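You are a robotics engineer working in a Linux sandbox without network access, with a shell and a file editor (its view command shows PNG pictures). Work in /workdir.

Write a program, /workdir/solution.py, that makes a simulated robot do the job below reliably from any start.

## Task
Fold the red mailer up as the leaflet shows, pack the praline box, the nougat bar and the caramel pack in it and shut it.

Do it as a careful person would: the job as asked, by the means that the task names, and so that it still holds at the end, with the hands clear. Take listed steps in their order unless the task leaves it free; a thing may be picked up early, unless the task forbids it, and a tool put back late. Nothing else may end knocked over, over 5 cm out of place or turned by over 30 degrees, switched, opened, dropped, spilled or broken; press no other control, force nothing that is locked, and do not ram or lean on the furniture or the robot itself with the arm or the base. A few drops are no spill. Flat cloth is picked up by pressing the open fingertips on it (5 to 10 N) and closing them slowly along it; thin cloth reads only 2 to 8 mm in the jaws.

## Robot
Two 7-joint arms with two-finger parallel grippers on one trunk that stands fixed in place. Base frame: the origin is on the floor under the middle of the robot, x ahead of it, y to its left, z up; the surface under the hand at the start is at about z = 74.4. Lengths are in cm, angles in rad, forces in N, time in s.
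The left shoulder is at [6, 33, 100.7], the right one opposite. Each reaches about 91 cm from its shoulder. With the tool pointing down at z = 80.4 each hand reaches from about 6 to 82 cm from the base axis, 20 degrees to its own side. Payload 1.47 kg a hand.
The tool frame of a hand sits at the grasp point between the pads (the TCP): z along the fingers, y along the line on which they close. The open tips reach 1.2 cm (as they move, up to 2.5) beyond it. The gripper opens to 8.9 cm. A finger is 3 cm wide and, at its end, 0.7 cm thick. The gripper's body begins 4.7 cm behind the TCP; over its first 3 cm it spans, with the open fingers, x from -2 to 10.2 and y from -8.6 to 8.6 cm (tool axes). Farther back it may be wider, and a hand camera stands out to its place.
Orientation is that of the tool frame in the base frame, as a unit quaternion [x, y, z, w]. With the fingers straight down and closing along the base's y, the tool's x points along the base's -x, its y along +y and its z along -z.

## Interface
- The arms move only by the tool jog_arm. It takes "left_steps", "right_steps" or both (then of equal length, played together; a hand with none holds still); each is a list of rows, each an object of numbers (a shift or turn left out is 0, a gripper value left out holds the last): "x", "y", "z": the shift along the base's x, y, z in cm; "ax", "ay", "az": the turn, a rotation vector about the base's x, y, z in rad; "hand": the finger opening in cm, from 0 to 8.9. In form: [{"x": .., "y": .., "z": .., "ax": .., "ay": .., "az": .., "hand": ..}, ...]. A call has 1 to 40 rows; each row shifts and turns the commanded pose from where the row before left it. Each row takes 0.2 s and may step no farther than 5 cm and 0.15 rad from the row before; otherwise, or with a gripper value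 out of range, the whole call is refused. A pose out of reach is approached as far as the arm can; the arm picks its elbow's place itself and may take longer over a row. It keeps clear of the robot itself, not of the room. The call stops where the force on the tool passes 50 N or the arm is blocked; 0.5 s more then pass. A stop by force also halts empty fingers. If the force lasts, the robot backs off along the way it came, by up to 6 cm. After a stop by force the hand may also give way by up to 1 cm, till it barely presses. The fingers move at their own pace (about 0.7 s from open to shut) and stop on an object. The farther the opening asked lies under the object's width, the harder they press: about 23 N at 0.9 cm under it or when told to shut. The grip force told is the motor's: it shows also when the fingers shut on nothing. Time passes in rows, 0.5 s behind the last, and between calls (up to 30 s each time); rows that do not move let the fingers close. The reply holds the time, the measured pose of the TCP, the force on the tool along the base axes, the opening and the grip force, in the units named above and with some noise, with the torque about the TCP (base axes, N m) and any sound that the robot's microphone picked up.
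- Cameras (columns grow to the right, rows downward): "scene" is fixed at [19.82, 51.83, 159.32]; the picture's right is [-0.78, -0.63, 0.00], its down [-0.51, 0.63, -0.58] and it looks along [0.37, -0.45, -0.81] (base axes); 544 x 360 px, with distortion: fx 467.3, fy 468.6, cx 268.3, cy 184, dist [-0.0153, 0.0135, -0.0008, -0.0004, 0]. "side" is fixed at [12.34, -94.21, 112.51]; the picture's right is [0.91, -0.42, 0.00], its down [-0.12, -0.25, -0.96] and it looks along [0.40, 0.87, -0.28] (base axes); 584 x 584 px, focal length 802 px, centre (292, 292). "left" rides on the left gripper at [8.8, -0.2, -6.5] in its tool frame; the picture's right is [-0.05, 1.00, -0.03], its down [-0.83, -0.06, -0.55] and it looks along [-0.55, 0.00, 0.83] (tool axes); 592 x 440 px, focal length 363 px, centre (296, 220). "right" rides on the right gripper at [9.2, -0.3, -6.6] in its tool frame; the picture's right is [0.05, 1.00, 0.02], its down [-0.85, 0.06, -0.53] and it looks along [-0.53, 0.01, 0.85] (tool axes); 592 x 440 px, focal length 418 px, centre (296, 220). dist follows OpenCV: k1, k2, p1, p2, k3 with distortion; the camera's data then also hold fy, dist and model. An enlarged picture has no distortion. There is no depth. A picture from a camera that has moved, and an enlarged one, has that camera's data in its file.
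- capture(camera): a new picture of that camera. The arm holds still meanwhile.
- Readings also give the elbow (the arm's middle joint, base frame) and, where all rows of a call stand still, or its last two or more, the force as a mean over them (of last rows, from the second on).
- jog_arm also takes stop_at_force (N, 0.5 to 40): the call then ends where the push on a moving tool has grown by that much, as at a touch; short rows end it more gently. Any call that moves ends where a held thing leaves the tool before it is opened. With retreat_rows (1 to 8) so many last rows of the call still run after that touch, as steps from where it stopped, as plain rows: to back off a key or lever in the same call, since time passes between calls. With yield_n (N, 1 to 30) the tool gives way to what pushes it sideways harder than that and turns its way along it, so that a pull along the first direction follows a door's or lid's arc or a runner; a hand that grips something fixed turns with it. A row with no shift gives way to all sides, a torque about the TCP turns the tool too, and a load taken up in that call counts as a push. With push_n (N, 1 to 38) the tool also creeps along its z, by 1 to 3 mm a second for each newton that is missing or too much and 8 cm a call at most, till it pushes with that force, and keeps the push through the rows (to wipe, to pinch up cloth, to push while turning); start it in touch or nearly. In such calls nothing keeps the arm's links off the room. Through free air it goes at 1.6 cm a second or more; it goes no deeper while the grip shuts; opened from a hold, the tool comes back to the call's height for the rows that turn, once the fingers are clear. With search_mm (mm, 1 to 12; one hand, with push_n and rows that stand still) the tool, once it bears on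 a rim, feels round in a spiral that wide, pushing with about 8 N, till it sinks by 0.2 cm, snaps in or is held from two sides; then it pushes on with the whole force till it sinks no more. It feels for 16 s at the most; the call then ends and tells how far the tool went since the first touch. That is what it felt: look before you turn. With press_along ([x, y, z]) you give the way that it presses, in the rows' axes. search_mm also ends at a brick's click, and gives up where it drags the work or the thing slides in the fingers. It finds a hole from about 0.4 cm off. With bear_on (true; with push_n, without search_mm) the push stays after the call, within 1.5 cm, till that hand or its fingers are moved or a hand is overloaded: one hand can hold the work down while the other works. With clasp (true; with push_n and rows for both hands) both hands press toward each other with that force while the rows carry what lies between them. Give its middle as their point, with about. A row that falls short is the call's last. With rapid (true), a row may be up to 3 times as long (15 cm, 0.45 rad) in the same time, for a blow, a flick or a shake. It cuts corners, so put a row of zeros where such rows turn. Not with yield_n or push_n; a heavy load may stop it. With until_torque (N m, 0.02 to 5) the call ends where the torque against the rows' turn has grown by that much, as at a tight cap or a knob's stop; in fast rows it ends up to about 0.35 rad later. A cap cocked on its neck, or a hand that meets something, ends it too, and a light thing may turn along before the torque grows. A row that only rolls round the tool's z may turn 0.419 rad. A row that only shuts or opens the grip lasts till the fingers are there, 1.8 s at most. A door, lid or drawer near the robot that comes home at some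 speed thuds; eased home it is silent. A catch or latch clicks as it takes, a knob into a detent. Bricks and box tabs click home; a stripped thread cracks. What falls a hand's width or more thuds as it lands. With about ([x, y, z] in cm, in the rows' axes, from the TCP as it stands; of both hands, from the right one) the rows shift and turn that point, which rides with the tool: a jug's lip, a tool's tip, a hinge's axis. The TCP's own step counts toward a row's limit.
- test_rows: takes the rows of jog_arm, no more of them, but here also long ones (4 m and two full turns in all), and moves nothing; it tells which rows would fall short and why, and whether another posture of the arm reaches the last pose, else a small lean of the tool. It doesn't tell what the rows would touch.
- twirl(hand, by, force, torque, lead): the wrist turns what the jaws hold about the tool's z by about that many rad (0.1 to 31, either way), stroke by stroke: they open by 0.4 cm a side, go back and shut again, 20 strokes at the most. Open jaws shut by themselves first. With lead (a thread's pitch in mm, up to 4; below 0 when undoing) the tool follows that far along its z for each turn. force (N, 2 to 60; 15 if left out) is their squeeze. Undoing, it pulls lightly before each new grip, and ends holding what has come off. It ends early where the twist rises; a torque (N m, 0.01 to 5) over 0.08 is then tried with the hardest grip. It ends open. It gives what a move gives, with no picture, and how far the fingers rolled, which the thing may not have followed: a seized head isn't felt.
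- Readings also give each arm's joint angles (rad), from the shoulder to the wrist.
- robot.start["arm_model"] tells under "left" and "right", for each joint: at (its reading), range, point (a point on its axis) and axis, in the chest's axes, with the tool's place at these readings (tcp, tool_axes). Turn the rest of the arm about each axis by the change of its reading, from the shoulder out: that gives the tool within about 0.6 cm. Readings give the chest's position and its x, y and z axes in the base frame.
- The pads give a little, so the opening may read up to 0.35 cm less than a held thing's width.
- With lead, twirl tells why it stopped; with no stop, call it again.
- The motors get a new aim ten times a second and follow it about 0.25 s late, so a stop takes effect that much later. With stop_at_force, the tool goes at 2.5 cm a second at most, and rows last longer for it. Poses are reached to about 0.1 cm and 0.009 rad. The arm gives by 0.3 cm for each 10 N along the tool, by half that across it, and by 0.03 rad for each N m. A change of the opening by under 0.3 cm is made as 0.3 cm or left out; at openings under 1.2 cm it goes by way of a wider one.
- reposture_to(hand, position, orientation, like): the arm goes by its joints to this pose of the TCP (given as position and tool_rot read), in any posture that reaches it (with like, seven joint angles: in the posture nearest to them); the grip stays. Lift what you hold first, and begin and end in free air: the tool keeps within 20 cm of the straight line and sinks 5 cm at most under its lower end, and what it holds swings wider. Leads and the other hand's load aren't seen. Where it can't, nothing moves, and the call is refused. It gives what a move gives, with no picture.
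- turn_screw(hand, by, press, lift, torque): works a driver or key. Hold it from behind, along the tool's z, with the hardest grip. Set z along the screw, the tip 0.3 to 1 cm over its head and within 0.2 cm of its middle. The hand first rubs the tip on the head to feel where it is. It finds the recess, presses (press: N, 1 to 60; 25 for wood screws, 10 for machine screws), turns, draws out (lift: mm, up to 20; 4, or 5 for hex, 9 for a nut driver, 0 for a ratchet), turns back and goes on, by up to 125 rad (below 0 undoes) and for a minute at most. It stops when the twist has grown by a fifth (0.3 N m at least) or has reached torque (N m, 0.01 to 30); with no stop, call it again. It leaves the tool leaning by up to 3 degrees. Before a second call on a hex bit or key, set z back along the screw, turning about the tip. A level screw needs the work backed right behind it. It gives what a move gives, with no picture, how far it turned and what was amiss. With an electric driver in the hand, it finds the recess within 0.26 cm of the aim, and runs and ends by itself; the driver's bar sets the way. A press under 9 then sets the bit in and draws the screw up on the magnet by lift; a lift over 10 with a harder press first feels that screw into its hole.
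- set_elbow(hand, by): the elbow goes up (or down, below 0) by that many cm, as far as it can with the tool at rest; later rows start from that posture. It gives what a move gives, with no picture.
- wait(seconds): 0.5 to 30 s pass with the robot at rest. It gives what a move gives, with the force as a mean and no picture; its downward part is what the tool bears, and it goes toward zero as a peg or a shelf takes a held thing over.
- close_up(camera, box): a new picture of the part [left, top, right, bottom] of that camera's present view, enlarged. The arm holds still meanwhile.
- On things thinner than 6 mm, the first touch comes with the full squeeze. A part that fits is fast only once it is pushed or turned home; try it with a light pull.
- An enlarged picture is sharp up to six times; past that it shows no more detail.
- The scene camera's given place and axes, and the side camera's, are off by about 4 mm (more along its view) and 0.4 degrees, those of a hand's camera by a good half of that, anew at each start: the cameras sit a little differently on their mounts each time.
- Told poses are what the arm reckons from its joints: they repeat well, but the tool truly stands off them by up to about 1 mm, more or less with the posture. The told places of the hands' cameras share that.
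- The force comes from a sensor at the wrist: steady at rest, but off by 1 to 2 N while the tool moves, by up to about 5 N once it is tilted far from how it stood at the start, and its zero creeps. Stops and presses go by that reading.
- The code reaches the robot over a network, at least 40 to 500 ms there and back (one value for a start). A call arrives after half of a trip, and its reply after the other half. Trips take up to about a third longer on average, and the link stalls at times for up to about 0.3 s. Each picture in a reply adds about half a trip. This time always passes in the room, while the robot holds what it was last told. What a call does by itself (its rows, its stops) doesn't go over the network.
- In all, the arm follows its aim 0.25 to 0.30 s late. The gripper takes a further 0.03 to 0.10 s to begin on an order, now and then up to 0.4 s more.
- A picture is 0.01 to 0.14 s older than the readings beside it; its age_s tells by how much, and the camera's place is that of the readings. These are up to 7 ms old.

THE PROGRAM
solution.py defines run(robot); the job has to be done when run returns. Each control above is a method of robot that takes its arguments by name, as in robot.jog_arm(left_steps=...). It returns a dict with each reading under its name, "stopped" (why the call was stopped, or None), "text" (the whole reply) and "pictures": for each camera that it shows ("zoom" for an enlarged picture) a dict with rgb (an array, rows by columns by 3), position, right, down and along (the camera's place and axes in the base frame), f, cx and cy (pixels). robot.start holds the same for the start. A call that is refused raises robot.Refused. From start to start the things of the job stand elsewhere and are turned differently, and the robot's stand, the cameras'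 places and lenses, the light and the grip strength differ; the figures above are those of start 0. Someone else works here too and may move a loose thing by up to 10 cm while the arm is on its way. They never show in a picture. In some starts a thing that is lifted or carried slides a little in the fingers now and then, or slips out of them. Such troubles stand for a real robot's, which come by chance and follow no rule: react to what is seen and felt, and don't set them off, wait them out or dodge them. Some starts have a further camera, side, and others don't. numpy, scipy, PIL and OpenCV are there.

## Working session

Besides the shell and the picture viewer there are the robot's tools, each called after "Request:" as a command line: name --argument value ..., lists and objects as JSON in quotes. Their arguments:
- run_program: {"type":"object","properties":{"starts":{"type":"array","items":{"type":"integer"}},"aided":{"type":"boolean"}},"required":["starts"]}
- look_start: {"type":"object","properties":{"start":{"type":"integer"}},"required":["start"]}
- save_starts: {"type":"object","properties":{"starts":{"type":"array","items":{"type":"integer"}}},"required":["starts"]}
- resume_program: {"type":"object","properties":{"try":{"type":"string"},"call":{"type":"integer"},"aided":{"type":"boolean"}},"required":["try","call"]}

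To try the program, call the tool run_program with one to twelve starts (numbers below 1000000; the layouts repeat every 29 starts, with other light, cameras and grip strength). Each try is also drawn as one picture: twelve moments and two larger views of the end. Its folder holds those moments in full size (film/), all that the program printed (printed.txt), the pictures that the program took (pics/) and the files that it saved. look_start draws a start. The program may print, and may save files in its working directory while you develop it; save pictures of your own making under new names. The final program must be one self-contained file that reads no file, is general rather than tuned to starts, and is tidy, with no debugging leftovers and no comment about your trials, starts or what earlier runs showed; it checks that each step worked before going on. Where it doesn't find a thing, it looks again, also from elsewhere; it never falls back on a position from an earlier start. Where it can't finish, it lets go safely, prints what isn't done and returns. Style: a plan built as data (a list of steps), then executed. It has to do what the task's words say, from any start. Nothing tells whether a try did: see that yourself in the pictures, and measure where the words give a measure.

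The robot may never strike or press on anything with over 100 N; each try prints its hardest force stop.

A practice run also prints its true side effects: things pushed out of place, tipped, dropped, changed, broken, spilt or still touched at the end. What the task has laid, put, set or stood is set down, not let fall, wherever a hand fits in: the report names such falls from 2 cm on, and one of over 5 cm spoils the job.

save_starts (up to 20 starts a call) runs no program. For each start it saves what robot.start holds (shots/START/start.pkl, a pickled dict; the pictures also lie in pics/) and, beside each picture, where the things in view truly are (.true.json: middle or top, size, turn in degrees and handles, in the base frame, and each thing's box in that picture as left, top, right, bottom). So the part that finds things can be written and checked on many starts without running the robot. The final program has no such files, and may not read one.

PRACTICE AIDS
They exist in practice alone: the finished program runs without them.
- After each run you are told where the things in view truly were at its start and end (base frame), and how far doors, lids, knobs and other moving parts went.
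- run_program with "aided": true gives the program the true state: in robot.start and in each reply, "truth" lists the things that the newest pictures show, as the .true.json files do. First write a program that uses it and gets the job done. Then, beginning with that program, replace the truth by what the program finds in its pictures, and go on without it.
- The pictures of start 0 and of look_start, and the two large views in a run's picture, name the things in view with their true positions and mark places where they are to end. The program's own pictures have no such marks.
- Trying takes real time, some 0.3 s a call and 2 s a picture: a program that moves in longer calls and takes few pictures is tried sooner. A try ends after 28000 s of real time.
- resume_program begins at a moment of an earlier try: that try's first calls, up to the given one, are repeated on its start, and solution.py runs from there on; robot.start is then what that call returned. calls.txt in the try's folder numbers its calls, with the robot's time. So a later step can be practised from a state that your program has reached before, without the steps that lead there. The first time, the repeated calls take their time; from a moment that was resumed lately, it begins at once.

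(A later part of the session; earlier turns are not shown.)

Request:
resume_program --try "056_start1" --call 450 --aided true

```text
start 1: the program ran to its end; ended at 1106 s after 60 calls; force stops 0; side effects: none; picture: runs/063_start1/film.png
truly, at the start (base frame, cm): red mailer middle [34.1, 10.9, 74.7], turned -120.0 degrees; praline box middle [35.2, -31.4, 75.3], turned 97.0 degrees; red mailer inside top [34.4, 10.7, 74.8], turned -120.0 degrees; nougat bar middle [24.6, -20.0, 75.4], turned 69.0 degrees; caramel pack middle [48.3, -24.3, 75.3], turned 127.0 degrees; red mailer back wall middle [42.2, 6.2, 74.7], turned to -0.0 degrees (shut 90.0, open 0.0); red mailer left back ear middle [47.9, 16.3, 74.7], turned to 0.0 degrees (shut 90.0, open 0.0); red mailer lid middle [50.1, 1.5, 74.7], turned to -0.0 degrees (shut 90.0, open 0.0); red mailer left lid wing middle [55.5, 10.8, 74.7], turned to 0.0 degrees (shut 90.0, open 0.0); red mailer left outer wall middle [40.6, 21.9, 74.7], turned to -0.0 degrees (shut 90.0, open 0.0); red mailer right lid wing middle [44.6, -7.8, 74.7], turned to 0.0 degrees (shut 90.0, open 0.0); red mailer left wall top middle [42.5, 25.2, 74.7], turned to 0.0 degrees (shut 90.0, open 0.0); red mailer right back ear middle [36.1, -3.8, 74.7], turned to 0.0 degrees (shut 90.0, open 0.0); red mailer left inner wall middle [44.4, 28.4, 74.7], turned to 0.0 degrees (shut 90.0, open 0.0); red mailer tuck flap middle [57.7, -3.0, 74.7], turned to -0.0 degrees (shut 90.0, open 0.0); red mailer front wall middle [26.1, 15.6, 74.7], turned to 0.0 degrees (shut 90.0, open 0.0)
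truly, at the end (base frame, cm): red mailer middle [35.4, 9.6, 74.7], turned -107.0 degrees; praline box middle [35.4, 9.6, 75.6], turned 162.0 degrees; nougat bar middle [34.1, 10.0, 77.3], turned 72.0 degrees; caramel pack middle [34.0, 9.8, 79.0], turned 72.0 degrees; red mailer left lid wing middle [37.4, 17.1, 82.8], turned to 100.5 degrees (shut 90.0, open 0.0); red mailer right lid wing middle [32.7, 2.4, 82.8], turned to 100.7 degrees (shut 90.0, open 0.0); red mailer left wall top middle [38.1, 18.2, 81.6], turned to 85.6 degrees (shut 90.0, open 0.0); red mailer right wall top middle [32.7, 1.0, 81.6], turned to 84.2 degrees (shut 90.0, open 0.0); red mailer tuck flap middle [29.0, 11.6, 87.5], turned to 46.2 degrees (shut 90.0, open 0.0); red mailer left outer wall middle [38.2, 18.5, 78.2], turned to 89.6 degrees (shut 90.0, open 0.0); red mailer lid middle [36.4, 9.3, 84.9], turned to 54.0 degrees (shut 90.0, open 0.0); red mailer right outer wall middle [32.6, 0.7, 78.2], turned to 89.6 degrees (shut 90.0, open 0.0); red mailer right inner wall middle [32.8, 1.4, 78.3], turned to 95.2 degrees (shut 90.0, open 0.0); gingerbread roof plank middle [38.0, 46.0, 74.9], turned 1.0 degrees; red mailer front wall middle [29.8, 11.4, 78.1], turned to 90.7 degrees (shut 90.0, open 0.0); sugar ridge beam middle [53.6, 43.6, 75.2], turned -3.0 degrees
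truly, parts that move: red mailer back wall turns from 90 (shut) to 0 (open) degrees: -0 at the start, -0 to 91.1 on the way, 91.1 at the end; red mailer left back ear turns from 90 (shut) to 0 (open) degrees: 0 at the start, 0 to 90 on the way, 89.5 at the end; red mailer lid turns from 90 (shut) to 0 (open) degrees: -0 at the start, -1.4 to 88.1 on the way, 54 at the end; red mailer left lid wing turns from 90 (shut) to 0 (open) degrees: 0 at the start, 0 to 100.7 on the way, 100.5 at the end; red mailer left outer wall turns from 90 (shut) to 0 (open) degrees: -0 at the start, -0 to 90.3 on the way, 89.6 at the end; red mailer right lid wing turns from 90 (shut) to 0 (open) degrees: 0 at the start, 0 to 100.9 on the way, 100.7 at the end; red mailer left wall top turns from 90 (shut) to 0 (open) degrees: 0 at the start, 0 to 86.8 on the way, 85.6 at the end; red mailer right back ear turns from 90 (shut) to 0 (open) degrees: 0 at the start, 0 to 0 on the way, 0 at the end
done [0.  0.  0.2] 0/0 L=54.0 TF=46.2
```

```bash
cd /workdir; dev/l
```

```text
#### runs/063_start1
== shut the lid 0 997
  down r F[0.1 0.4 1.7] w0.00  L=82.5 TF=3.2
  bend [-8.5  8.4] r F[-0.3  0.3  1.6] w0.00  L=85.7 TF=3.2
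  bend [-8.8  7.4] r F[ 0.6 -0.7  1.7] w0.00  L=88.1 TF=4.7
  bend [-9.2  6.5] r F[ 1.5 -0.9  6.4] w0.00  L=87.8 TF=12.2
  bend [-9.5  5.6] r F[0.4 0.2 7.2] w0.00  L=87.4 TF=25.1
  bend [-9.5  4.4] r F[-0.8  0.4  5.9] w0.00  L=87.2 TF=38.3
  bend [-9.5  3.3] r F[-1.8 -0.3  7. ] w0.00  L=86.8 TF=47.0
  bend [-9.5  2.2] r F[-2.5 -0.1  1.1] w0.00  L=86.6 TF=50.7
  bend [-9.5  1. ] r F[-2.9 -0.7  1.3] w0.00  L=86.8 TF=49.4
  bend [-8.8  1.1] r F[-4.4  0.   0.2] w0.00  L=86.7 TF=55.1
  bend [-8.   1.2] r F[-3.9 -1.4  0.5] w0.00  L=84.6 TF=65.6
  bend [-7.4  1.8] r F[-2.9 -1.4  0.4] w0.00  L=80.0 TF=76.2
  bend [-6.7  2.4] r F[-2.7 -1.   0.5] w0.00  L=75.5 TF=84.7
  bend [-6.7  3.5] r F[-2.4 -1.4  0.5] w0.00  L=70.1 TF=88.1
  bend [-6.6  4.6] r F[-2.6 -0.4  0.6] w0.00  L=64.6 TF=89.1
  bend [-6.6  5.8] r F[-1.8 -1.1  0.8] w0.00  L=59.5 TF=90.4
  bend [-6.5  6.9] r F[-1.6 -0.5  1.1] w0.00  L=54.6 TF=89.2
  bend [-6.5  8. ] r F[-2.  -0.9  1. ] w0.00  L=49.9 TF=85.8
  bend [-5.6  8. ] r F[-2.4  0.   1. ] w0.00  L=46.6 TF=95.3
  bend [-4.7  8. ] r F[-2.5  0.4  1. ] w0.00  L=43.7 TF=102.8
  horn r F[-2.7  0.7 14.3] w0.00  L=43.2 TF=100.0
  in l F[ 0.6 -0.5  2.9] w0.00  L=41.7 TF=100.4
  home 0.45 l F[-0.   0.8  3. ] w0.00 [ 1.1 -0.1  0.2] 7/0 L=86.6 TF=46.1
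```

```bash
cd /workdir && ls && ls dev && wc -l dev/*.py && cat dev/core.py
```

```text
dev
pics
runs
shots
solution.py
start0
core.py
dbg.py
e1.py
e2.py
e3.py
e4.py
e5.py
e6.py
e7.py
e8.py
ed.py
emu
emu.py
feas.py
fold.py
fold_old.py
geo.py
kin.py
l
lib0.py
mk
mont.py
old
ortho.py
p
plan.py
stub.py
why.py
  352 dev/core.py
   33 dev/dbg.py
   28 dev/e1.py
   21 dev/e2.py
   16 dev/e3.py
   14 dev/e4.py
   10 dev/e5.py
   30 dev/e6.py
    5 dev/e7.py
   20 dev/e8.py
    8 dev/ed.py
   56 dev/emu.py
   38 dev/feas.py
  504 dev/fold.py
  101 dev/fold_old.py
   17 dev/geo.py
   41 dev/kin.py
   80 dev/lib0.py
   14 dev/mont.py
   23 dev/ortho.py
   23 dev/plan.py
   77 dev/stub.py
   13 dev/why.py
 1524 total
"""Folds the red mailer up, packs the three sweets in it and shuts it.

Places are given in the mailer's frame, in cm and degrees: the origin is on the table under the middle of the
base, u points to the lid, v to the left and w up. A pose is the TCP's place, the tool's axes and the opening.
"""
import itertools
import re
from functools import partial

import cv2
import numpy as np
from scipy import ndimage
from scipy.optimize import least_squares
from scipy.spatial.transform import Rotation as Rot

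U, V, W = np.eye(3)
LEFT, RIGHT = 1, -1
BACK, FRONT = 1, -1
NAME = {LEFT: "left", RIGHT: "right"}
CARD = 0.3
RIM = 7.05
LID_CREASE = np.array([5.9, 0, RIM])
WIDE = 8.6
CRUISE = 31
EASY = 0.3


class Trouble(Exception):
    """A step did not work."""


def require(condition, complaint):
    if not condition:
        raise Trouble(complaint)


# ---------------------------------------------------------------- geometry

def vec(*v):
    return np.array(v, float)


def unit(v):
    return np.asarray(v, float) / np.linalg.norm(v, axis=-1, keepdims=True)


def sin(deg):
    return np.sin(np.radians(deg))


def cos(deg):
    return np.cos(np.radians(deg))


def heading(deg):
    return vec(cos(deg), sin(deg), 0)


def bearing(v):
    return np.degrees(np.arctan2(v[1], v[0]))


def turn(axis, deg):
    return Rot.from_rotvec(unit(axis) * np.radians(deg)).as_matrix()


def on_arc(hinge, out, radius, angle):
    return hinge + radius * (cos(angle) * out + sin(angle) * W)


def swung(pose, hinge, axis, angle):
    """The pose turned about a crease."""
    spin = turn(axis, angle)
    return hinge + spin @ (pose[0] - hinge), spin @ pose[1], pose[2]


def facing(camera, u=0.0, v=0.0):
    """Tool axes with the fingers down and the camera on the given side; the wrist leans by u and v degrees."""
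    x = unit(camera)
    down = np.column_stack([x, np.cross(-W, x), -W])
    if abs(x[0]) > abs(x[1]):
        return turn(U, -v) @ turn(V, u) @ down
    return turn(V, u) @ turn(U, -v) @ down


def leaning(camera, lean):
    """Tool axes with the wrist leaning toward the camera's side."""
    return turn(np.cross(W, camera), lean) @ facing(camera)


def tip_reach(opening):
    """How far the fingertips stand beyond the TCP: the fingers swing on links."""
    return np.sqrt(5.5 ** 2 - (opening / 2 - 0.9) ** 2) - 3.0


def tips_at(point, axes, opening):
    """The pose that puts the point midway between the fingertips there."""
    return np.asarray(point, float) - tip_reach(opening) * axes[:, 2], axes, opening


def pad_offset(axes, opening, side):
    """From the TCP to the end of the pad on the given side, at the height of that finger's lowest corner."""
    corner = 1.25 * abs(axes[2, 0]) + 0.35 * (1 - np.hypot(axes[2, 1], axes[2, 2]))
    return tip_reach(opening) * axes[:, 2] + np.sign(axes[:, 1] @ side) * opening / 2 * axes[:, 1] - corner * W


def pad_at(point, axes, opening, side):
    return np.asarray(point, float) - pad_offset(axes, opening, side), axes, opening


def lifted(pose, height):
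    return vec(*pose[0][:2], max(pose[0][2], height)), *pose[1:]


def backed(pose, distance=5):
    return pose[0] - distance * pose[1][:, 2], *pose[1:]


def spread(path, step):
    """Fills a path in, from after its first pose, so that no two poses are farther apart than a row may go."""
    poses = []
    for (point, axes, _), (goal, tool, opening) in zip(path, path[1:]):
        spin = Rot.from_matrix(tool @ axes.T).as_rotvec()
        n = int(max(np.linalg.norm(goal - point) / step, np.linalg.norm(spin) / 0.145) - 1e-6) + 1
        poses += [(point + t * (goal - point), Rot.from_rotvec(t * spin).as_matrix() @ axes, opening)
                  for t in np.arange(1, n + 1) / n]
    return poses


class Frame:
    """A level frame that stands in the base frame."""

    def __init__(self, origin, yaw):
        self.origin, self.yaw, self.axes = np.array(origin, float), yaw, turn(W, yaw)

    def to_base(self, points):
        return self.origin + np.asarray(points) @ self.axes.T

    def from_base(self, points):
        return (np.asarray(points) - self.origin) @ self.axes

    def poses_to_base(self, poses):
        return [(self.to_base(point), self.axes @ axes, opening) for point, axes, opening in poses]

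    def moved(self, u, v, yaw, w=0.0):
        return Frame(self.to_base((u, v, w)), self.yaw + yaw)


# ---------------------------------------------------------------- the arms

class Chain:
    """An arm's joints, for trying a stroke out from many postures at once."""

    BULK = np.transpose([(0, 0, -8), (0, 0, -24), (7, 0, -8)])

    def __init__(self, model, chest):
        self.rest, self.axes = np.array(model["at"]), np.array(model["axis"])
        self.low, self.high = np.transpose(model["range"])
        self.shoulder = np.add(chest, model["point"][0])
        self.links = np.diff(model["point"] + [model["tcp"]], axis=0)
        self.tool = np.transpose(model["tool_axes"])
        self.cross = np.array([np.cross(np.eye(3), axis) for axis in self.axes])

    def forward(self, q):
        """For each posture: the places of the joints and the TCP, the joints' axes and the tool's axes."""
        angle = (q - self.rest)[..., None, None]
        turns = np.eye(3) + np.sin(angle) * self.cross + (1 - np.cos(angle)) * (self.cross @ self.cross)
        turns = np.stack(list(itertools.accumulate(turns.swapaxes(0, 1), np.matmul)), 1)
        links = np.einsum("njab,jb->nja", turns, self.links)
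        places = self.shoulder + np.cumsum(np.concatenate([0 * links[:, :1], links], 1), 1)
        return places, np.einsum("njab,jb->nja", turns, self.axes), turns[:, -1] @ self.tool

    def solve(self, q, pose, rounds, damping):
        """Brings the postures to the pose by the least motion; also gives the leeway left, in rad."""
        for _ in range(rounds):
            places, axes, tool = self.forward(q)
            miss = np.hstack([pose[0] - places[:, -1], 30 * Rot.from_matrix(pose[1] @ tool.swapaxes(1, 2)).as_rotvec()])
            rates = np.concatenate([np.cross(axes, places[:, -1:] - places[:, :-1]), 30 * axes], 2)
            change = (rates @ np.linalg.solve(rates.swapaxes(1, 2) @ rates + damping * np.eye(6), miss[..., None]))[..., 0]
            q = np.clip(q + change / np.maximum(1, 2.5 * np.abs(change).max(1, keepdims=True)), self.low, self.high)
        places -= self.shoulder
        hand = places[:, -1:] + (tool @ self.BULK).swapaxes(1, 2)
        hand[..., 2] = np.maximum(hand[..., 2], 0)
        ends = np.delete(np.minimum(q - self.low, self.high - q), 3, 1).min(1)
        stretched, twisted = q[:, 3] - 0.5, 2.5 - np.abs(q[:, 4])
        folded = 3 * (3.17 - 0.2 * np.minimum(q[:, 2] ** 2, 1.5) - q[:, 3])
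        spare = [ends, stretched, twisted, folded, (places[:, 3, 2] + 0.4 * np.minimum(places[:, 3, 0], 0)) / 30,
                 (np.linalg.norm(hand, axis=2).min(1) - 12.5) / 10]
        return q, np.where(np.linalg.norm(miss, axis=1) < 0.3, np.min(spare, 0), -np.linalg.norm(miss, axis=1) / 30)

    def leeway(self, q, poses):
        """The least leeway that each posture keeps along the poses; a joint that has to race has none."""
        least = np.full(len(q), EASY)
        for pose in poses:
            last, (q, spare) = q, self.solve(q, pose, 4, 0.2)
            least = np.min([least, spare, 0.8 - np.abs(q - last).max(1)], 0)
        return least

    def posture(self, poses):
        """The leeway and the joints of the best posture to begin the poses in; a high elbow is preferred."""
        outward = self.axes[0, 2] * np.radians(bearing(poses[0][0] - self.shoulder))
        seeds = [(outward - swivel, pitch, swivel, 1.7, 0, 1.2, roll) for swivel, pitch, roll
                 in itertools.product(np.linspace(-1.5, 1.5, 7), (-0.7, 0.7), (-2.5, 0, 2.5))]
        q, _ = self.solve(np.array(seeds), poses[0], 25, 4)
        least = self.leeway(q, poses)
        best = np.argmax(least - 0.02 * np.abs(q[:, [2, 4]]).sum(1))
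        return least[best], q[best]


class Arms:
    """Both arms, moved by poses in the mailer's frame."""

    def __init__(self, robot, frame):
        self.robot, self.reply, self.frame = robot, robot.start, frame
        self.aim = {h: self.measured(h) for h in NAME}
        self.chains = {h: Chain(robot.start["arm_model"][NAME[h]], robot.start["chest position"]) for h in NAME}
        self.carrying, self.clicks = False, 0

    def measured(self, h):
        return (np.array(self.reply[NAME[h] + "_position"], float),
                Rot.from_quat(self.reply[NAME[h] + "_tool_rot"]).as_matrix())

    def place(self, h):
        return self.frame.from_base(self.measured(h)[0])

    def width(self, h):
        return self.reply[NAME[h] + "_width"]

    def force(self, h):
        return np.array(self.reply[NAME[h] + "_wrist_force"], float) @ self.frame.axes

    def shoulder(self, h):
        return self.frame.from_base(self.chains[h].shoulder)

    def shifted(self, h, by=(0, 0, 0), opening=None):
        """The pose that was last asked for, shifted."""
        point, axes = self.aim[h]
        return self.frame.from_base(point) + by, self.frame.axes.T @ axes, opening

    def rows(self, h, poses):
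        point, axes = self.aim[h]
        rows = []
        for goal, tool, opening in poses:
            change = np.r_[goal - point, Rot.from_matrix(tool @ axes.T).as_rotvec()]
            rows.append(dict(zip(("x", "y", "z", "ax", "ay", "az"), map(float, change))))
            if opening is not None:
                rows[-1]["hand"] = float(np.clip(opening, 0, 8.9))
            point, axes = goal, tool
        return rows

    def move_both(self, paths, step=3.0, **options):
        """Plays the paths together; tells whether a touch ended them early."""
        for _ in range(20):
            if not any(paths.values()):
                return False
            paths = {h: spread([self.shifted(h), *path], step) for h, path in paths.items() if path}
            count = min(40, max(map(len, paths.values())))
            batch = {h: self.frame.poses_to_base((path + path[-1:] * count)[:count]) for h, path in paths.items()}
            self.reply = self.robot.jog_arm(**{NAME[h] + "_steps": self.rows(h, batch[h]) for h in batch}, **options)
            why, short = self.reply["stopped"], "out of reach" in self.reply["text"]
            self.clicks += "click" in self.reply["text"]
            for h in batch:
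                self.aim[h] = self.measured(h) if why or short or "push_n" in options else batch[h][-1][:2]
                require(why or not short or np.linalg.norm(self.aim[h][0] - batch[h][-1][0]) < 0.6,
                        "a pose is out of reach")
            if why and "left the tool" in why and not self.carrying:
                count = max(1, int(re.search(r"row (\d+)", why).group(1)) - 1)
            elif why:
                require("as much as was asked" in why, why)
                return True
            paths = {h: path[count:] for h, path in paths.items()}
        raise Trouble("the hand makes no headway")

    def move(self, h, path, step=3.0, **options):
        return self.move_both({h: path}, step, **options)

    def touch(self, h, by, force=3.0, step=0.1):
        """Creeps by that shift till the hand meets something; tells whether it did."""
        return self.move(h, [self.shifted(h, by)], step, stop_at_force=force)

    def grip(self, h, opening):
        self.move(h, [self.shifted(h, opening=opening)] * 2)
        return self.width(h)

    def push(self, h, pose, force):
        self.move(h, [pose] * 5, push_n=force, press_along=[0, 0, -1])

    def bear_down(self, h, force):
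        """Keeps pressing straight down, with the sideways strain taken out."""
        press = dict(push_n=force, bear_on=True, press_along=[0, 0, -1])
        idle = self.force(h)
        self.move(h, [self.shifted(h)] * 3, **press)
        strain = (self.force(h) - idle) * (1, 1, 0)
        self.move(h, [self.shifted(h, strain / 15)] * 3, **press)

    def wait(self, seconds):
        self.reply = self.robot.wait(seconds=seconds)

    def aloft(self, h, pose):
        """The pose lifted clear of everything, and drawn in where the arm would not reach that far."""
        point, axes, opening = lifted(pose, CRUISE)
        while True:
            wrist = (point - self.shoulder(h)) @ axes - 24.7 * W
            if np.hypot(wrist[2], np.hypot(*wrist[:2]) - 7.6) < 62.5:
                return point, axes, opening
            point = point - 0.3 * heading(bearing(point - self.shoulder(h)))

    def way_down(self, h, pose):
        return [self.aloft(h, pose)] + [lifted(pose, max(pose[0][2] + 3, 11)), pose] * int(pose[0][2] < CRUISE)

    def posture(self, h, stroke):
        path = self.way_down(h, stroke[0]) + list(stroke[1:]) + self.way_down(h, stroke[-1])[1::-1]
        return self.chains[h].posture(self.frame.poses_to_base(path[:1] + spread(path, 6)))

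    def leeway(self, strokes, floor=-np.inf):
        """The least leeway in any of these (hand, stroke) pairs; it is not worked out below the floor."""
        least = EASY
        for h, stroke in strokes:
            if least > floor:
                least = min(least, self.posture(h, stroke)[0])
        return least

    def easiest(self, ways, strokes, enough=EASY):
        """The first way whose strokes leave the joints enough leeway, or else the one that leaves the most."""
        best, most = None, -np.inf
        for way in ways:
            if most < enough and (leeway := self.leeway(strokes(way), most)) > most:
                best, most = way, leeway
        st(self, 'way %.2f %s' % (most, best))
        return best

    def rise(self, h):
        if self.shifted(h)[0][2] < CRUISE - 0.5:
            self.move(h, self.way_down(h, self.shifted(h))[1::-1], 4.5)

    def descend(self, h, pose):
        require(not self.move(h, [pose], 1, stop_at_force=10), "something is in the hand's way")

    def travel(self, h, *stroke):
        """Crosses over to the start of a stroke, in a posture that suits all of it, and feels its way down."""
        self.rise(h)
        leeway, joints = self.posture(h, stroke)
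        above, *down = self.way_down(h, stroke[0])
        point, axes, _ = self.frame.poses_to_base([above])[0]
        self.reply = self.robot.reposture_to(hand=NAME[h], position=point.tolist(), like=joints.tolist(),
                                             orientation=Rot.from_matrix(axes).as_quat().tolist())
        self.aim[h] = self.measured(h) if self.reply["stopped"] else (point, axes)
        require(not self.reply["stopped"], self.reply["stopped"])
        if leeway < EASY: st(self, 'tight %s %.2f' % (NAME[h], leeway))
        self.move(h, down[:1] or [above], 4.5)
        if down:
            self.descend(h, down[1])
```

```bash
cd /workdir && cat dev/fold.py
```

```text
# ---------------------------------------------------------------- standing by and holding

def standby(h):
    """Beside the mailer, with its near side in the camera's view."""
    return vec(-2, 22 * h, CRUISE), facing(h * V), WIDE


def hover(job, h, point, height):
    """Brings that hand's camera to where it looks straight down on the point."""
    def pose(roll):
        axes = leaning(heading(bearing(point - job.shoulder(h)) + roll), -32)
        return vec(*point[:2], height) - axes @ (9, 0, -6.5), axes, WIDE

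    job.travel(h, pose(job.easiest((0, -45 * h, -90 * h, -120 * h, 90 * h), lambda roll: [(h, [pose(roll)])])))


def let_go(job, h, opening):
    job.grip(h, opening)
    job.move(h, [backed(job.shifted(h))])


def park(job, h):
    if job.holds.pop(h, None) is hold_wall:
        let_go(job, h, 3)
    if np.linalg.norm(job.place(h) - job.aloft(h, standby(h))[0]) > 2:
        job.travel(h, standby(h))


def press_on(job, h, point, lean, opening, force):
    job.travel(h, tips_at(point + 1.3 * W, facing(h * V, v=lean * h), opening))
    require(job.touch(h, -2.1 * W, step=0.15), "there is no card under the holding hand")
    job.bear_down(h, force)


def hold_base(job, h):
    press_on(job, h, vec(0, 3 * h, CARD), 20, 5, 26)


def hold_floor(job, h):
    press_on(job, h, vec(0, 0.5 * h, CARD), 20, 0, 26)


def hold_rim(job, h):
    press_on(job, h, vec(-1.6, 10.05 * h, RIM), 22, 5, 26)


def hold_wall(job, h):
    """Pinches a finished side wall, which also keeps the box from turning."""
    job.travel(h, tips_at((-2.2, 8.94 * h, 5.2), facing(-U, u=-10), 4.4))
    require(0.6 < job.grip(h, 0) < 1.5, "the side wall is not between the fingers")


def hold(job, h, how):
    """Pins the mailer with one hand, and has the other look where it now lies."""
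    park(job, -h)
    for _ in range(3):
        if job.holds.get(h) is not how:
            if job.holds.get(h) is hold_wall:
                park(job, h)
            job.holds[h] = how
            how(job, h)
        if job.look(-h) < 1.5:
            return
        park(job, h)
    raise Trouble("the mailer does not stay in its place")


# ---------------------------------------------------------------- finding and placing the blank

def find_blank(job):
    hover(job, RIGHT, vec(0, -38, 0), 55)
    for spot in ((0, 6), (12, 12), (-8, 0), (10, -6)):
        hover(job, LEFT, vec(*spot, 0), 55)
        if job.spot_blank(LEFT):
            break
    else:
        raise Trouble("the flat mailer is not to be seen")
    views = []
    for h in NAME:
        hover(job, h, vec(6, 4 * h, 0), 42)
        views.append(job.view(h))
        park(job, h)
        views.append(job.view(h))
    job.calibrate(views)


def farthest_strokes(job, frame):
    """The strokes that ask most of the arms, were the blank to lie there."""
    strokes = [(RIGHT, [(3 * W, leaning(-U, 12), 0)])]
    for h in NAME:
        strokes += [(h, ear_stroke(h, BACK)), (h, ear_stroke(h, FRONT)), (h, wing_stroke(h)), (h, roll_and_rock(h)),
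                    (h, flap_stroke(h, 16.92 * h * V, 6.73, sum(side_lift(h), [])[::3]))]
    there = Frame(job.frame.from_base(frame.origin), frame.yaw - job.frame.yaw)
    return [(h, there.poses_to_base(stroke)) for h, stroke in strokes]


def other_places(frame):
    """Places for the blank within the depth of table that it takes up now, the nearest first."""
    def extent(place):
        points = place.to_base(OUTLINE)
        return points[:, 0].min(), points[:, 0].max(), points[:, 1].max()

    near, far, left = extent(frame)
    places = []
    for share, x, y in itertools.product((1, 0.75, 0.5, 0.25, 0), (0, 0.5, 1), (0, 2, 4, 7)):
        low, high, side = extent(Frame((0, 0, 0), share * frame.yaw))
        origin = (1 - x) * (near - low) + x * (far + 1 - high), left - side - y, frame.origin[2]
        places.append(Frame(origin, share * frame.yaw))
    return sorted(places, key=lambda place: np.linalg.norm(place.origin - frame.origin) + abs(place.yaw - frame.yaw) / 3)


def drag(job, goal):
    """Slides the blank to the goal with a hand on each side flap; the hands go farther, as they creep on it."""
    shift, angle = 1.15 * job.frame.from_base(goal.origin), 1.3 * (goal.yaw - job.frame.yaw)
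    shares = np.linspace(0, 1, int(np.linalg.norm(shift) + abs(angle) / 4) + 3)

    def slid(pose):
        return [Frame(t * shift, t * angle).poses_to_base([pose])[0] for t in shares]

    for h in NAME:
        job.travel(h, *slid(tips_at((0, 13 * h, 1.4), facing(h * V, v=10 * h), 5)))
        require(job.touch(h, -2 * W), "there is no card under the hand")
    job.move_both({h: [job.shifted(h, -0.6 * W)] * 2 + slid(job.shifted(h, -0.6 * W)) for h in NAME})
    st(job, 'dragged to %s %.0f' % (shift, angle), LEFT, RIGHT)
    job.move_both({h: [job.shifted(h, 3 * W)] for h in NAME}, 1)
    job.frame = goal
    for h in NAME:
        park(job, h)
    job.look(LEFT)


def place_blank(job):
    """Moves the blank only if the arms cannot do every fold where it lies."""
    goal = None
    for _ in range(3):
        hold(job, LEFT, hold_base)
        if job.leeway(farthest_strokes(job, job.frame)) > 0.14:
            return
        goal = goal or job.easiest(other_places(job.frame), partial(farthest_strokes, job), 0.24)
        drag(job, goal)


# ---------------------------------------------------------------- getting a flat flap between the fingers

def lift_edge(job, h, hinge, length, push):
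    """Raises a flap that lies flat, by the friction of one pad on its cut edge, and goes round that edge."""
    axes, out = facing(U, v=6 * h), h * V

    def at(radius, angle=0.0, up=0.0):
        return pad_at(on_arc(hinge, out, radius, angle) + up * W, axes, WIDE, out)

    job.descend(h, at(length - 1.4, up=0.9))
    idle = job.force(h)
    require(job.touch(h, -1.6 * W, step=0.07), "there is no flap under the finger")
    level = (job.place(h) + pad_offset(axes, WIDE, out))[2] + (job.force(h) - idle)[2] / 23
    hinge = hinge + (level - CARD) * W
    job.move(h, [at(length - 1.4, up=0.6), at(length + 0.6, up=0.6), at(length + 0.6), at(length + 0.6)], 1)
    st(job, 'level %.2f' % level, h, idle=idle)
    hinge = hinge + max(0, (job.force(h) - idle)[2] - 0.4) / 23 * W
    bite = 0.2
    for _ in range(4):
        job.move(h, [at(length - bite)], 0.3)
        felt = (job.force(h) - idle) @ out
        st(job, 'bite %.2f' % bite, h, idle=idle)
        if felt > push - 0.7:
            break
        bite += (push + 0.3 - felt) / 14
    job.move(h, [at(length - bite + 0.3 * bite * sin(t), t) for t in (0.5, 1, 2, 4, 7, 10, *range(15, 71, 5))], 0.7)
    st(job, 'top', h, idle=idle)
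    job.move(h, [at(length + 1.0, t) for t in np.linspace(70, 15, 5)], 1.5)


def flap_grip(h, hinge, radius, lean):
    """The pinch on a flap that stands at 65 degrees."""
    return tips_at(on_arc(hinge + CARD / 2 * W, h * V, radius, 65), facing(U, lean, 25 * h), 0)


def flap_stroke(h, hinge, length, lift):
    """The key poses of raising a flap and then lifting by it."""
    return [pad_at(hinge + (length + out) * h * V + up * W, facing(U, v=lean * h), WIDE, h * V)
            for out, up, lean in ((-1.4, 7, 6), (0.6, 0, 6), (2, 0.5, 25))] + lift + [backed(lift[-1])]


def take_flap(job, h, hinge, length, push, lift):
    """Raises a flat flap on that hand's side and pinches it, ready for the lift."""
    axes, out, grasp = facing(U, v=25 * h), h * V, lift[0]
    across = grasp[1][:, 1] * np.sign(grasp[1][:, 1] @ out)
    stroke = flap_stroke(h, hinge, length, lift)
    job.travel(h, *stroke)
    for extra in (0, 1.5, 3, 0):
        lift_edge(job, h, hinge, length, push + extra)
        job.move(h, [pad_at(on_arc(hinge + CARD / 2 * W, out, length, t) + 1.3 * axes[:, 2], axes, 4, out)
                     for t in np.linspace(16.5, 63.5, 8)], 1)
        job.move(h, [(grasp[0] - (g - CARD) / 2 * across, grasp[1], g) for g in (4, 3.3, 2.6, 1.9, 1.3)], 0.6)
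        job.move(h, [grasp] * 4)
        st(job, 'taken', h)
        if has_card(job, h):
            return
        job.move(h, [job.shifted(h, 5 * W), stroke[0]], 1.5)
    raise Trouble("the flap does not come off the table")


def has_card(job, h):
    return 0.12 < job.width(h) < 0.8


# ---------------------------------------------------------------- front and back wall

def ear_hinge(h, end):
    return vec(9.5 * end, 9.0 * h, 0)


def with_wall(pose, end, angle):
    return swung(pose, vec(5.9 * end, 0, CARD / 2), -end * V, angle)


def wall_grip(h, end, angle, opening=0):
    """A pinch on the front wall's top or on the back wall's flat ear, with that wall at the angle."""
    v, slant = (4, 10) if end == FRONT else (12.4, 39)
    upright = facing(h * V, v=slant * h)
    point, axes, _ = with_wall(tips_at((5.9 * end, v * h, 4), upright, 0), end, angle - 90)
    if end == FRONT and angle < 90:
        return point + (axes - upright)[:, 2], upright, opening
    return point, axes, opening


def wall_ways(end):
    """The ways to raise a wall: which hand lifts it, leaning how far, and up to which angle."""
    ways = itertools.product((end, -end), (70, 60, 80), (25, 35, 15))
    return [(h, lean, top) for h, top, lean in ways if top - lean <= 45]


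def wall_lift(end, h, lean, top):
    grasp = flap_grip(h, ear_hinge(h, end), 1.8, lean * end)
    return [with_wall(grasp, end, t) for t in range(0, top + 1, 5)]


def wall_strokes(end, h, lean, top):
    first, bent, last = (wall_grip(-h, end, angle, 3.6) for angle in (top, 133, 84))
    return [(h, flap_stroke(h, ear_hinge(h, end), 5.45, wall_lift(end, h, lean, top)[::2])),
            (-h, [backed(first, 6), first, bent, last, backed(last)])]


def raise_wall(job, end):
    """One hand lifts the wall by an ear; the other takes it over and bends it well past upright, so that it stays."""
    h, lean, top = way = job.easiest(wall_ways(end), lambda way: wall_strokes(end, *way))
    lift, takeover = wall_lift(end, h, lean, top), dict(wall_strokes(end, *way))[-h]
    hold(job, -h, hold_base)
    take_flap(job, h, ear_hinge(h, end), 5.45, 5, lift)
    job.raised.add(("wall", end))
    job.move(h, lift, 1)
    st(job, 'up', h)
    require(has_card(job, h), "the ear slid out of the fingers")
    del job.holds[-h]
    job.travel(-h, *takeover)
    job.move(-h, [takeover[1]], 1)
    job.grip(-h, 0)
    st(job, 'both', -h, h)
    require(job.width(-h) > 0.12, "the wall is not between the fingers")
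    let_go(job, h, 5)
    st(job, 'one', -h, h)
    park(job, h)
    job.move(-h, [wall_grip(-h, end, t) for t in np.linspace(top, 133, 14)])
    st(job, 'over', -h)
    job.wait(12)
    job.move(-h, [wall_grip(-h, end, t) for t in np.linspace(133, 84, 10)])
    require(has_card(job, -h), "the wall slid out of the fingers")
    let_go(job, -h, 3)


# ---------------------------------------------------------------- ears and wings

def behind_flap(h, end, hinge, radius, angle, axes):
    """The shut fingers against the back of a flap that turns about an upright crease."""
    along = cos(angle) * h * V - sin(angle) * end * U
    push = -sin(angle) * h * V - cos(angle) * end * U
    bulk = 1.6 * abs(axes[:, 0] @ push) + 0.7 * abs(axes[:, 1] @ push) + CARD / 2
    return tips_at(hinge + radius * along - bulk * push, axes, 0)


def ear_pose(h, end, angle, wide=0):
    leans = ((10, -15, -25), (30, 27, 20)) if end == BACK else ((6, 10, 15), (3, 10, 20))
    u, v = (np.interp(angle, (0, 60, 155), lean) for lean in leans)
    hinge = vec(6.1 * end, 9.0 * h, np.interp(angle, (0, 45), (2.8, 2.4)) + wide / 4)
    return behind_flap(h, end, hinge, np.interp(angle, (0, 45), (5, 4.2)) + wide, angle, facing(h * V, u, v * h))


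def wing_pose(h, angle, wide=0):
    axes = facing(h * V, np.interp(angle, (0, 60, 155), (5, -5, -28)), 18 * h)
    return behind_flap(h, BACK, vec(5.9, 8.2 * h, 12.3), 4.6 + wide, angle, axes)


def sweep_stroke(pose_at, first, last):
    """From beside a flap round behind it, along with it, and back till it no longer follows."""
    arc = [pose_at(t) for t in np.linspace(first, last, 22)]
    return [pose_at(first + 5, 4)] + arc + [(pose_at(t)[0], arc[-1][1], 0) for t in np.linspace(last, 70, 8)]


def ear_stroke(h, end):
    return sweep_stroke(partial(ear_pose, h, end), -20 if end == BACK else -32, 168)


def wing_stroke(h):
    return sweep_stroke(partial(wing_pose, h), -18, 182)


def sweep(job, h, stroke):
    """Sweeps a flap round, holds it so that the crease sets, and checks that it was there, pushing back."""
    job.travel(h, *stroke)
    job.move(h, stroke[1:2])
    require(not job.move(h, stroke[1:-8], 1, stop_at_force=15), "the flap is caught")
    job.wait(11)
    pushed = job.force(h)
    st(job, 'swept', h)
    job.move(h, stroke[-8:], 1.5)
    job.wait(1)
    st(job, 'spring %.2f' % np.linalg.norm(pushed - job.force(h)), h, idle=pushed)


def fold_ear(job, h, end):
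    hold(job, -h, hold_base)
    sweep(job, h, ear_stroke(h, end))


def fold_wing(job, h):
    hold(job, -h, hold_wall)
    sweep(job, h, wing_stroke(h))


# ---------------------------------------------------------------- side walls

def side_lift(h):
    fold = vec(0, 16.92 * h, CARD / 2)
    grasp = flap_grip(h, fold * V, 3.4, 0)

    def at(angle):
        point, axes, _ = swung(grasp, fold, h * U, 0.35 * angle)
        return point - fold + on_arc(vec(0, 9.3 * h, CARD / 2), h * V, 7.55 - min(angle, 70) / 65, angle), axes, 0

    return [at(t) for t in np.linspace(0, 88, 19)], [at(t) for t in np.linspace(88, 55, 6)]


def raise_side(job, h, how):
    """Creases both of a side's folds, with the inner wall as the handle."""
    lift, relax = side_lift(h)
    hold(job, -h, how)
    take_flap(job, h, 16.92 * h * V, 6.73, 7, lift + relax)
    job.raised.add(("side", h))
    job.move(h, lift, 1)
    st(job, '88', h)
    job.wait(10)
    job.move(h, relax, 1)
    require(has_card(job, h), "the side wall slid out of the fingers")
    st(job, '55', h)
    del job.holds[-h]
    job.rise(-h)
    let_go(job, h, 5)


def hold_ears(job, h):
    """Stands the fingertips on the top edges of a side's two ears and draws both long walls upright by them."""
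    job.travel(h, tips_at((0.2, 9.55 * h, 9), turn(W, 7 * h) @ facing(h * V, v=2 * h), 8.9))
    require(job.touch(h, -3 * W, 4), "the ears are not under the fingers")
    press = dict(push_n=6, bear_on=True, press_along=[0, 0, -1])
    job.move(h, [job.shifted(h)] * 3, **press)
    for opening in (7.5, 6, 4.5, 3.4):
        job.move(h, [job.shifted(h, vec(-0.06, -0.06 * h, 0), opening)] * 3, **press)
        st(job, 'drawn %.2f' % (job.place(h)[2] - tip_reach(job.width(h))), h)
    require(job.place(h)[2] > 6.7, "the fingers slid off the ears")


def roll_stroke(h):
    """From beside the inner wall over the top with it, till it hangs down inside."""
    axes, out = facing(-U, u=-14), h * V
    fold = vec(1.6, 9.1 * h, 7.65)

    def at(t):
        point = fold + 4.8 * (cos(t) * W - sin(t) * out) + CARD / 2 * (cos(t) * out + sin(t) * W)
        point += np.interp(t, (70, 110, 180), (0.65, 0, -0.5)) * out
        return pad_at(point, axes, 6 if t < 90 else np.interp(t, (90, 115), (10.6, 9.5)) - point @ out, -out)

    return [pad_at((1.6, 19.5 * h, 10.5), axes, 6, -out)] + [at(t) for t in np.linspace(30, 180, 26)]


def rocked(h, pose, angle):
    return swung(pose, vec(0, 8.94 * h, 4), h * U, angle)


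def roll_and_rock(h):
    roll = roll_stroke(h)
    return roll[:1] + roll[1::5] + [rocked(h, roll[-1], 5), roll[-1]]


def roll_side(job, h, how):
    """Rolls the inner wall over the ears with one finger, the other backing the outer wall, and presses it home."""
    job.holds[-h] = how
    how(job, -h)
    job.travel(h, *roll_and_rock(h))
    job.move(h, roll_stroke(h), 1)
    st(job, 'rolled', h)
    job.grip(h, 1.0)
    heard, lean = job.clicks, 0
    for angle, force in ((0, 14), (0, 14), (5, 12), (5, 28), (7, 34), (9, 38), (3, 38), (8, 38), (0, 38), (8, 38)):
        if job.clicks == heard:
            job.push(h, rocked(h, job.shifted(h), angle - lean), force)
            st(job, 'press %d %.2f' % (angle, job.place(h)[2]), h)
            lean = angle
    job.push(h, rocked(h, job.shifted(h), -lean), 30)
    st(job, 'home %.2f' % job.place(h)[2], h)
    job.move(h, [job.shifted(h, W, 3)], 0.5)
    job.move(h, [job.shifted(h, 8 * W)])


# ---------------------------------------------------------------- packing

def pack(job, sweet, along, u, leans):
    """Lays one of the sweets on the pile in the box, lengthwise along the given way."""
    h = RIGHT
    park(job, -h)
    park(job, h)
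    job.look(h)
    centre, axis, length, width = find_sweet(job, h, sweet)

    def stroke(way):
        lean, sign, turning, longer = way
        camera = sign * axis
        grasp = tips_at(centre + (0.5 + 1.25 * abs(sin(lean))) * W, leaning(camera, lean), width)[0]
        angle = (bearing(along) - bearing(camera) + 180) % 360 - 180
        angle -= longer * 360 * np.sign(angle)
        clear = vec(grasp[0] if turning is None else turning, np.clip(grasp[1], -40, -29), 6.5)
        place = vec(u, 0, job.pile) + turn(W, angle) @ (grasp - centre)
        return ([(point, leaning(camera, lean), None) for point in (grasp, vec(*grasp[:2], 6.5))]
                + [(clear, turn(W, t) @ leaning(camera, lean), None) for t in np.linspace(0, angle, 4)]
                + [(point, leaning(along, lean), None) for point in
                   (vec(place[0], -23, 6.5), vec(place[0], -19, 11.5), vec(*place[:2], 11.5), place)])

    axis = axis * np.sign(axis @ centre)
    ways = [(lean, sign, turning, longer) for turning, lean, longer, sign
            in itertools.product((None, 8, 18), leans, (0, 1), (1, -1))]
    pick, *carry, over, put = path = stroke(job.easiest(ways, lambda way: [(h, stroke(way))]))
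    job.travel(h, (*pick[:2], width + 1.8), *path[1:])
    held = job.grip(h, width - 0.5)
    st(job, 'picked', h)
    require(abs(held - width) < 0.4, "it is not between the fingers")
    job.carrying = True
    job.move(h, carry)
    job.view(h)
    job.move(h, [over])
    job.descend(h, (put[0] + 0.8 * W, *put[1:]))
    require(job.touch(h, -1.6 * W, 2), "it does not come to rest")
    st(job, 'laid %.2f' % (job.place(h)[2] - put[0][2]), h)
    job.carrying = False
    job.pile += job.place(h)[2] - put[0][2] + 1.65
    job.grip(h, width + 0.7)
    job.move(h, [job.shifted(h, 9 * W)], 1.5)
    job.view(h)


# ---------------------------------------------------------------- the lid

def hook(h, u, w):
    """The shut fingers with the corner of their tips that faces the lid at this place."""
    axes = facing(U, -8, np.interp(w, (9, 20), (10, 35)) * h)
    return tips_at(vec(u, 2.8 * h, w) - 1.4 * axes[:, 0], axes, 0)


def lid_strokes(h):
    """Laying the lid down; then bending the tuck over the front wall and lifting it over the rim."""
    arc = [hook(h, *on_arc(LID_CREASE + vec(2.8, 0, 0.6), U, *at)[::2]) for at in np.linspace((15.5, 85), (16.3, 140), 7)]
    return ([hook(h, 11, 26), hook(h, 11, 22.7), *arc, hook(h, -6.5, 15.7), hook(h, -8.2, 9.3)],
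            [hook(h, u, w) for u, w in ((-9.5, 5.6), (-9.5, 1), (-8, 1.2), (-6.7, 2.4), (-6.5, 8), (-4.7, 8))])


def on_lid(h, angle):
    return tips_at(on_arc(LID_CREASE, U, 7, 90 + angle) + vec(0.7, 4.5 * h, 0.65), facing(h * V, v=25 * h), 0)


def shut_lid(job, h):
    """One hand guides the tuck in behind the front wall, like a shoehorn, while the other presses the lid down."""
    hold(job, -h, hold_rim)
    lay, bend = lid_strokes(h)
    job.travel(h, *lay, *bend)
    require(not job.move(h, lay, 1.5, stop_at_force=7), "a wing catches on the rim")
    st(job, 'down', h)
    for pose in spread(lay[-1:] + bend, 1.3):
        require(not job.move(h, [pose], 0.4, stop_at_force=25), "the tuck does not bend")
        st(job, 'bend %s' % (pose[0] + tip_reach(0) * pose[1][:, 2] + 1.4 * pose[1][:, 0])[::2].round(1), h)
    require(job.touch(h, -1.5 * W), "the front wall is not under the finger")
    job.bear_down(h, 15)
    st(job, 'horn', h)
    del job.holds[-h]
    job.travel(-h, on_lid(-h, 35), on_lid(-h, 90))
    job.move(-h, [on_lid(-h, t) for t in np.linspace(35, 66, 8)], 0.5, stop_at_force=8)
    st(job, 'in', -h)
    job.move(h, [job.shifted(h, vec(0, 0, 1.2)), job.shifted(h, vec(-3, 0, 3))], 0.5)
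    park(job, h)
    require(not job.move(-h, [on_lid(-h, t) for t in np.linspace(66, 86, 6)], 0.5, stop_at_force=12), "the lid sticks")
    job.touch(-h, -1.1 * W, 7)
    st(job, 'home %.2f' % (job.place(-h)[2] - on_lid(-h, 90)[0][2]), -h)
    job.wait(10)
    park(job, -h)
    job.look(h)
    job.look(-h)
```

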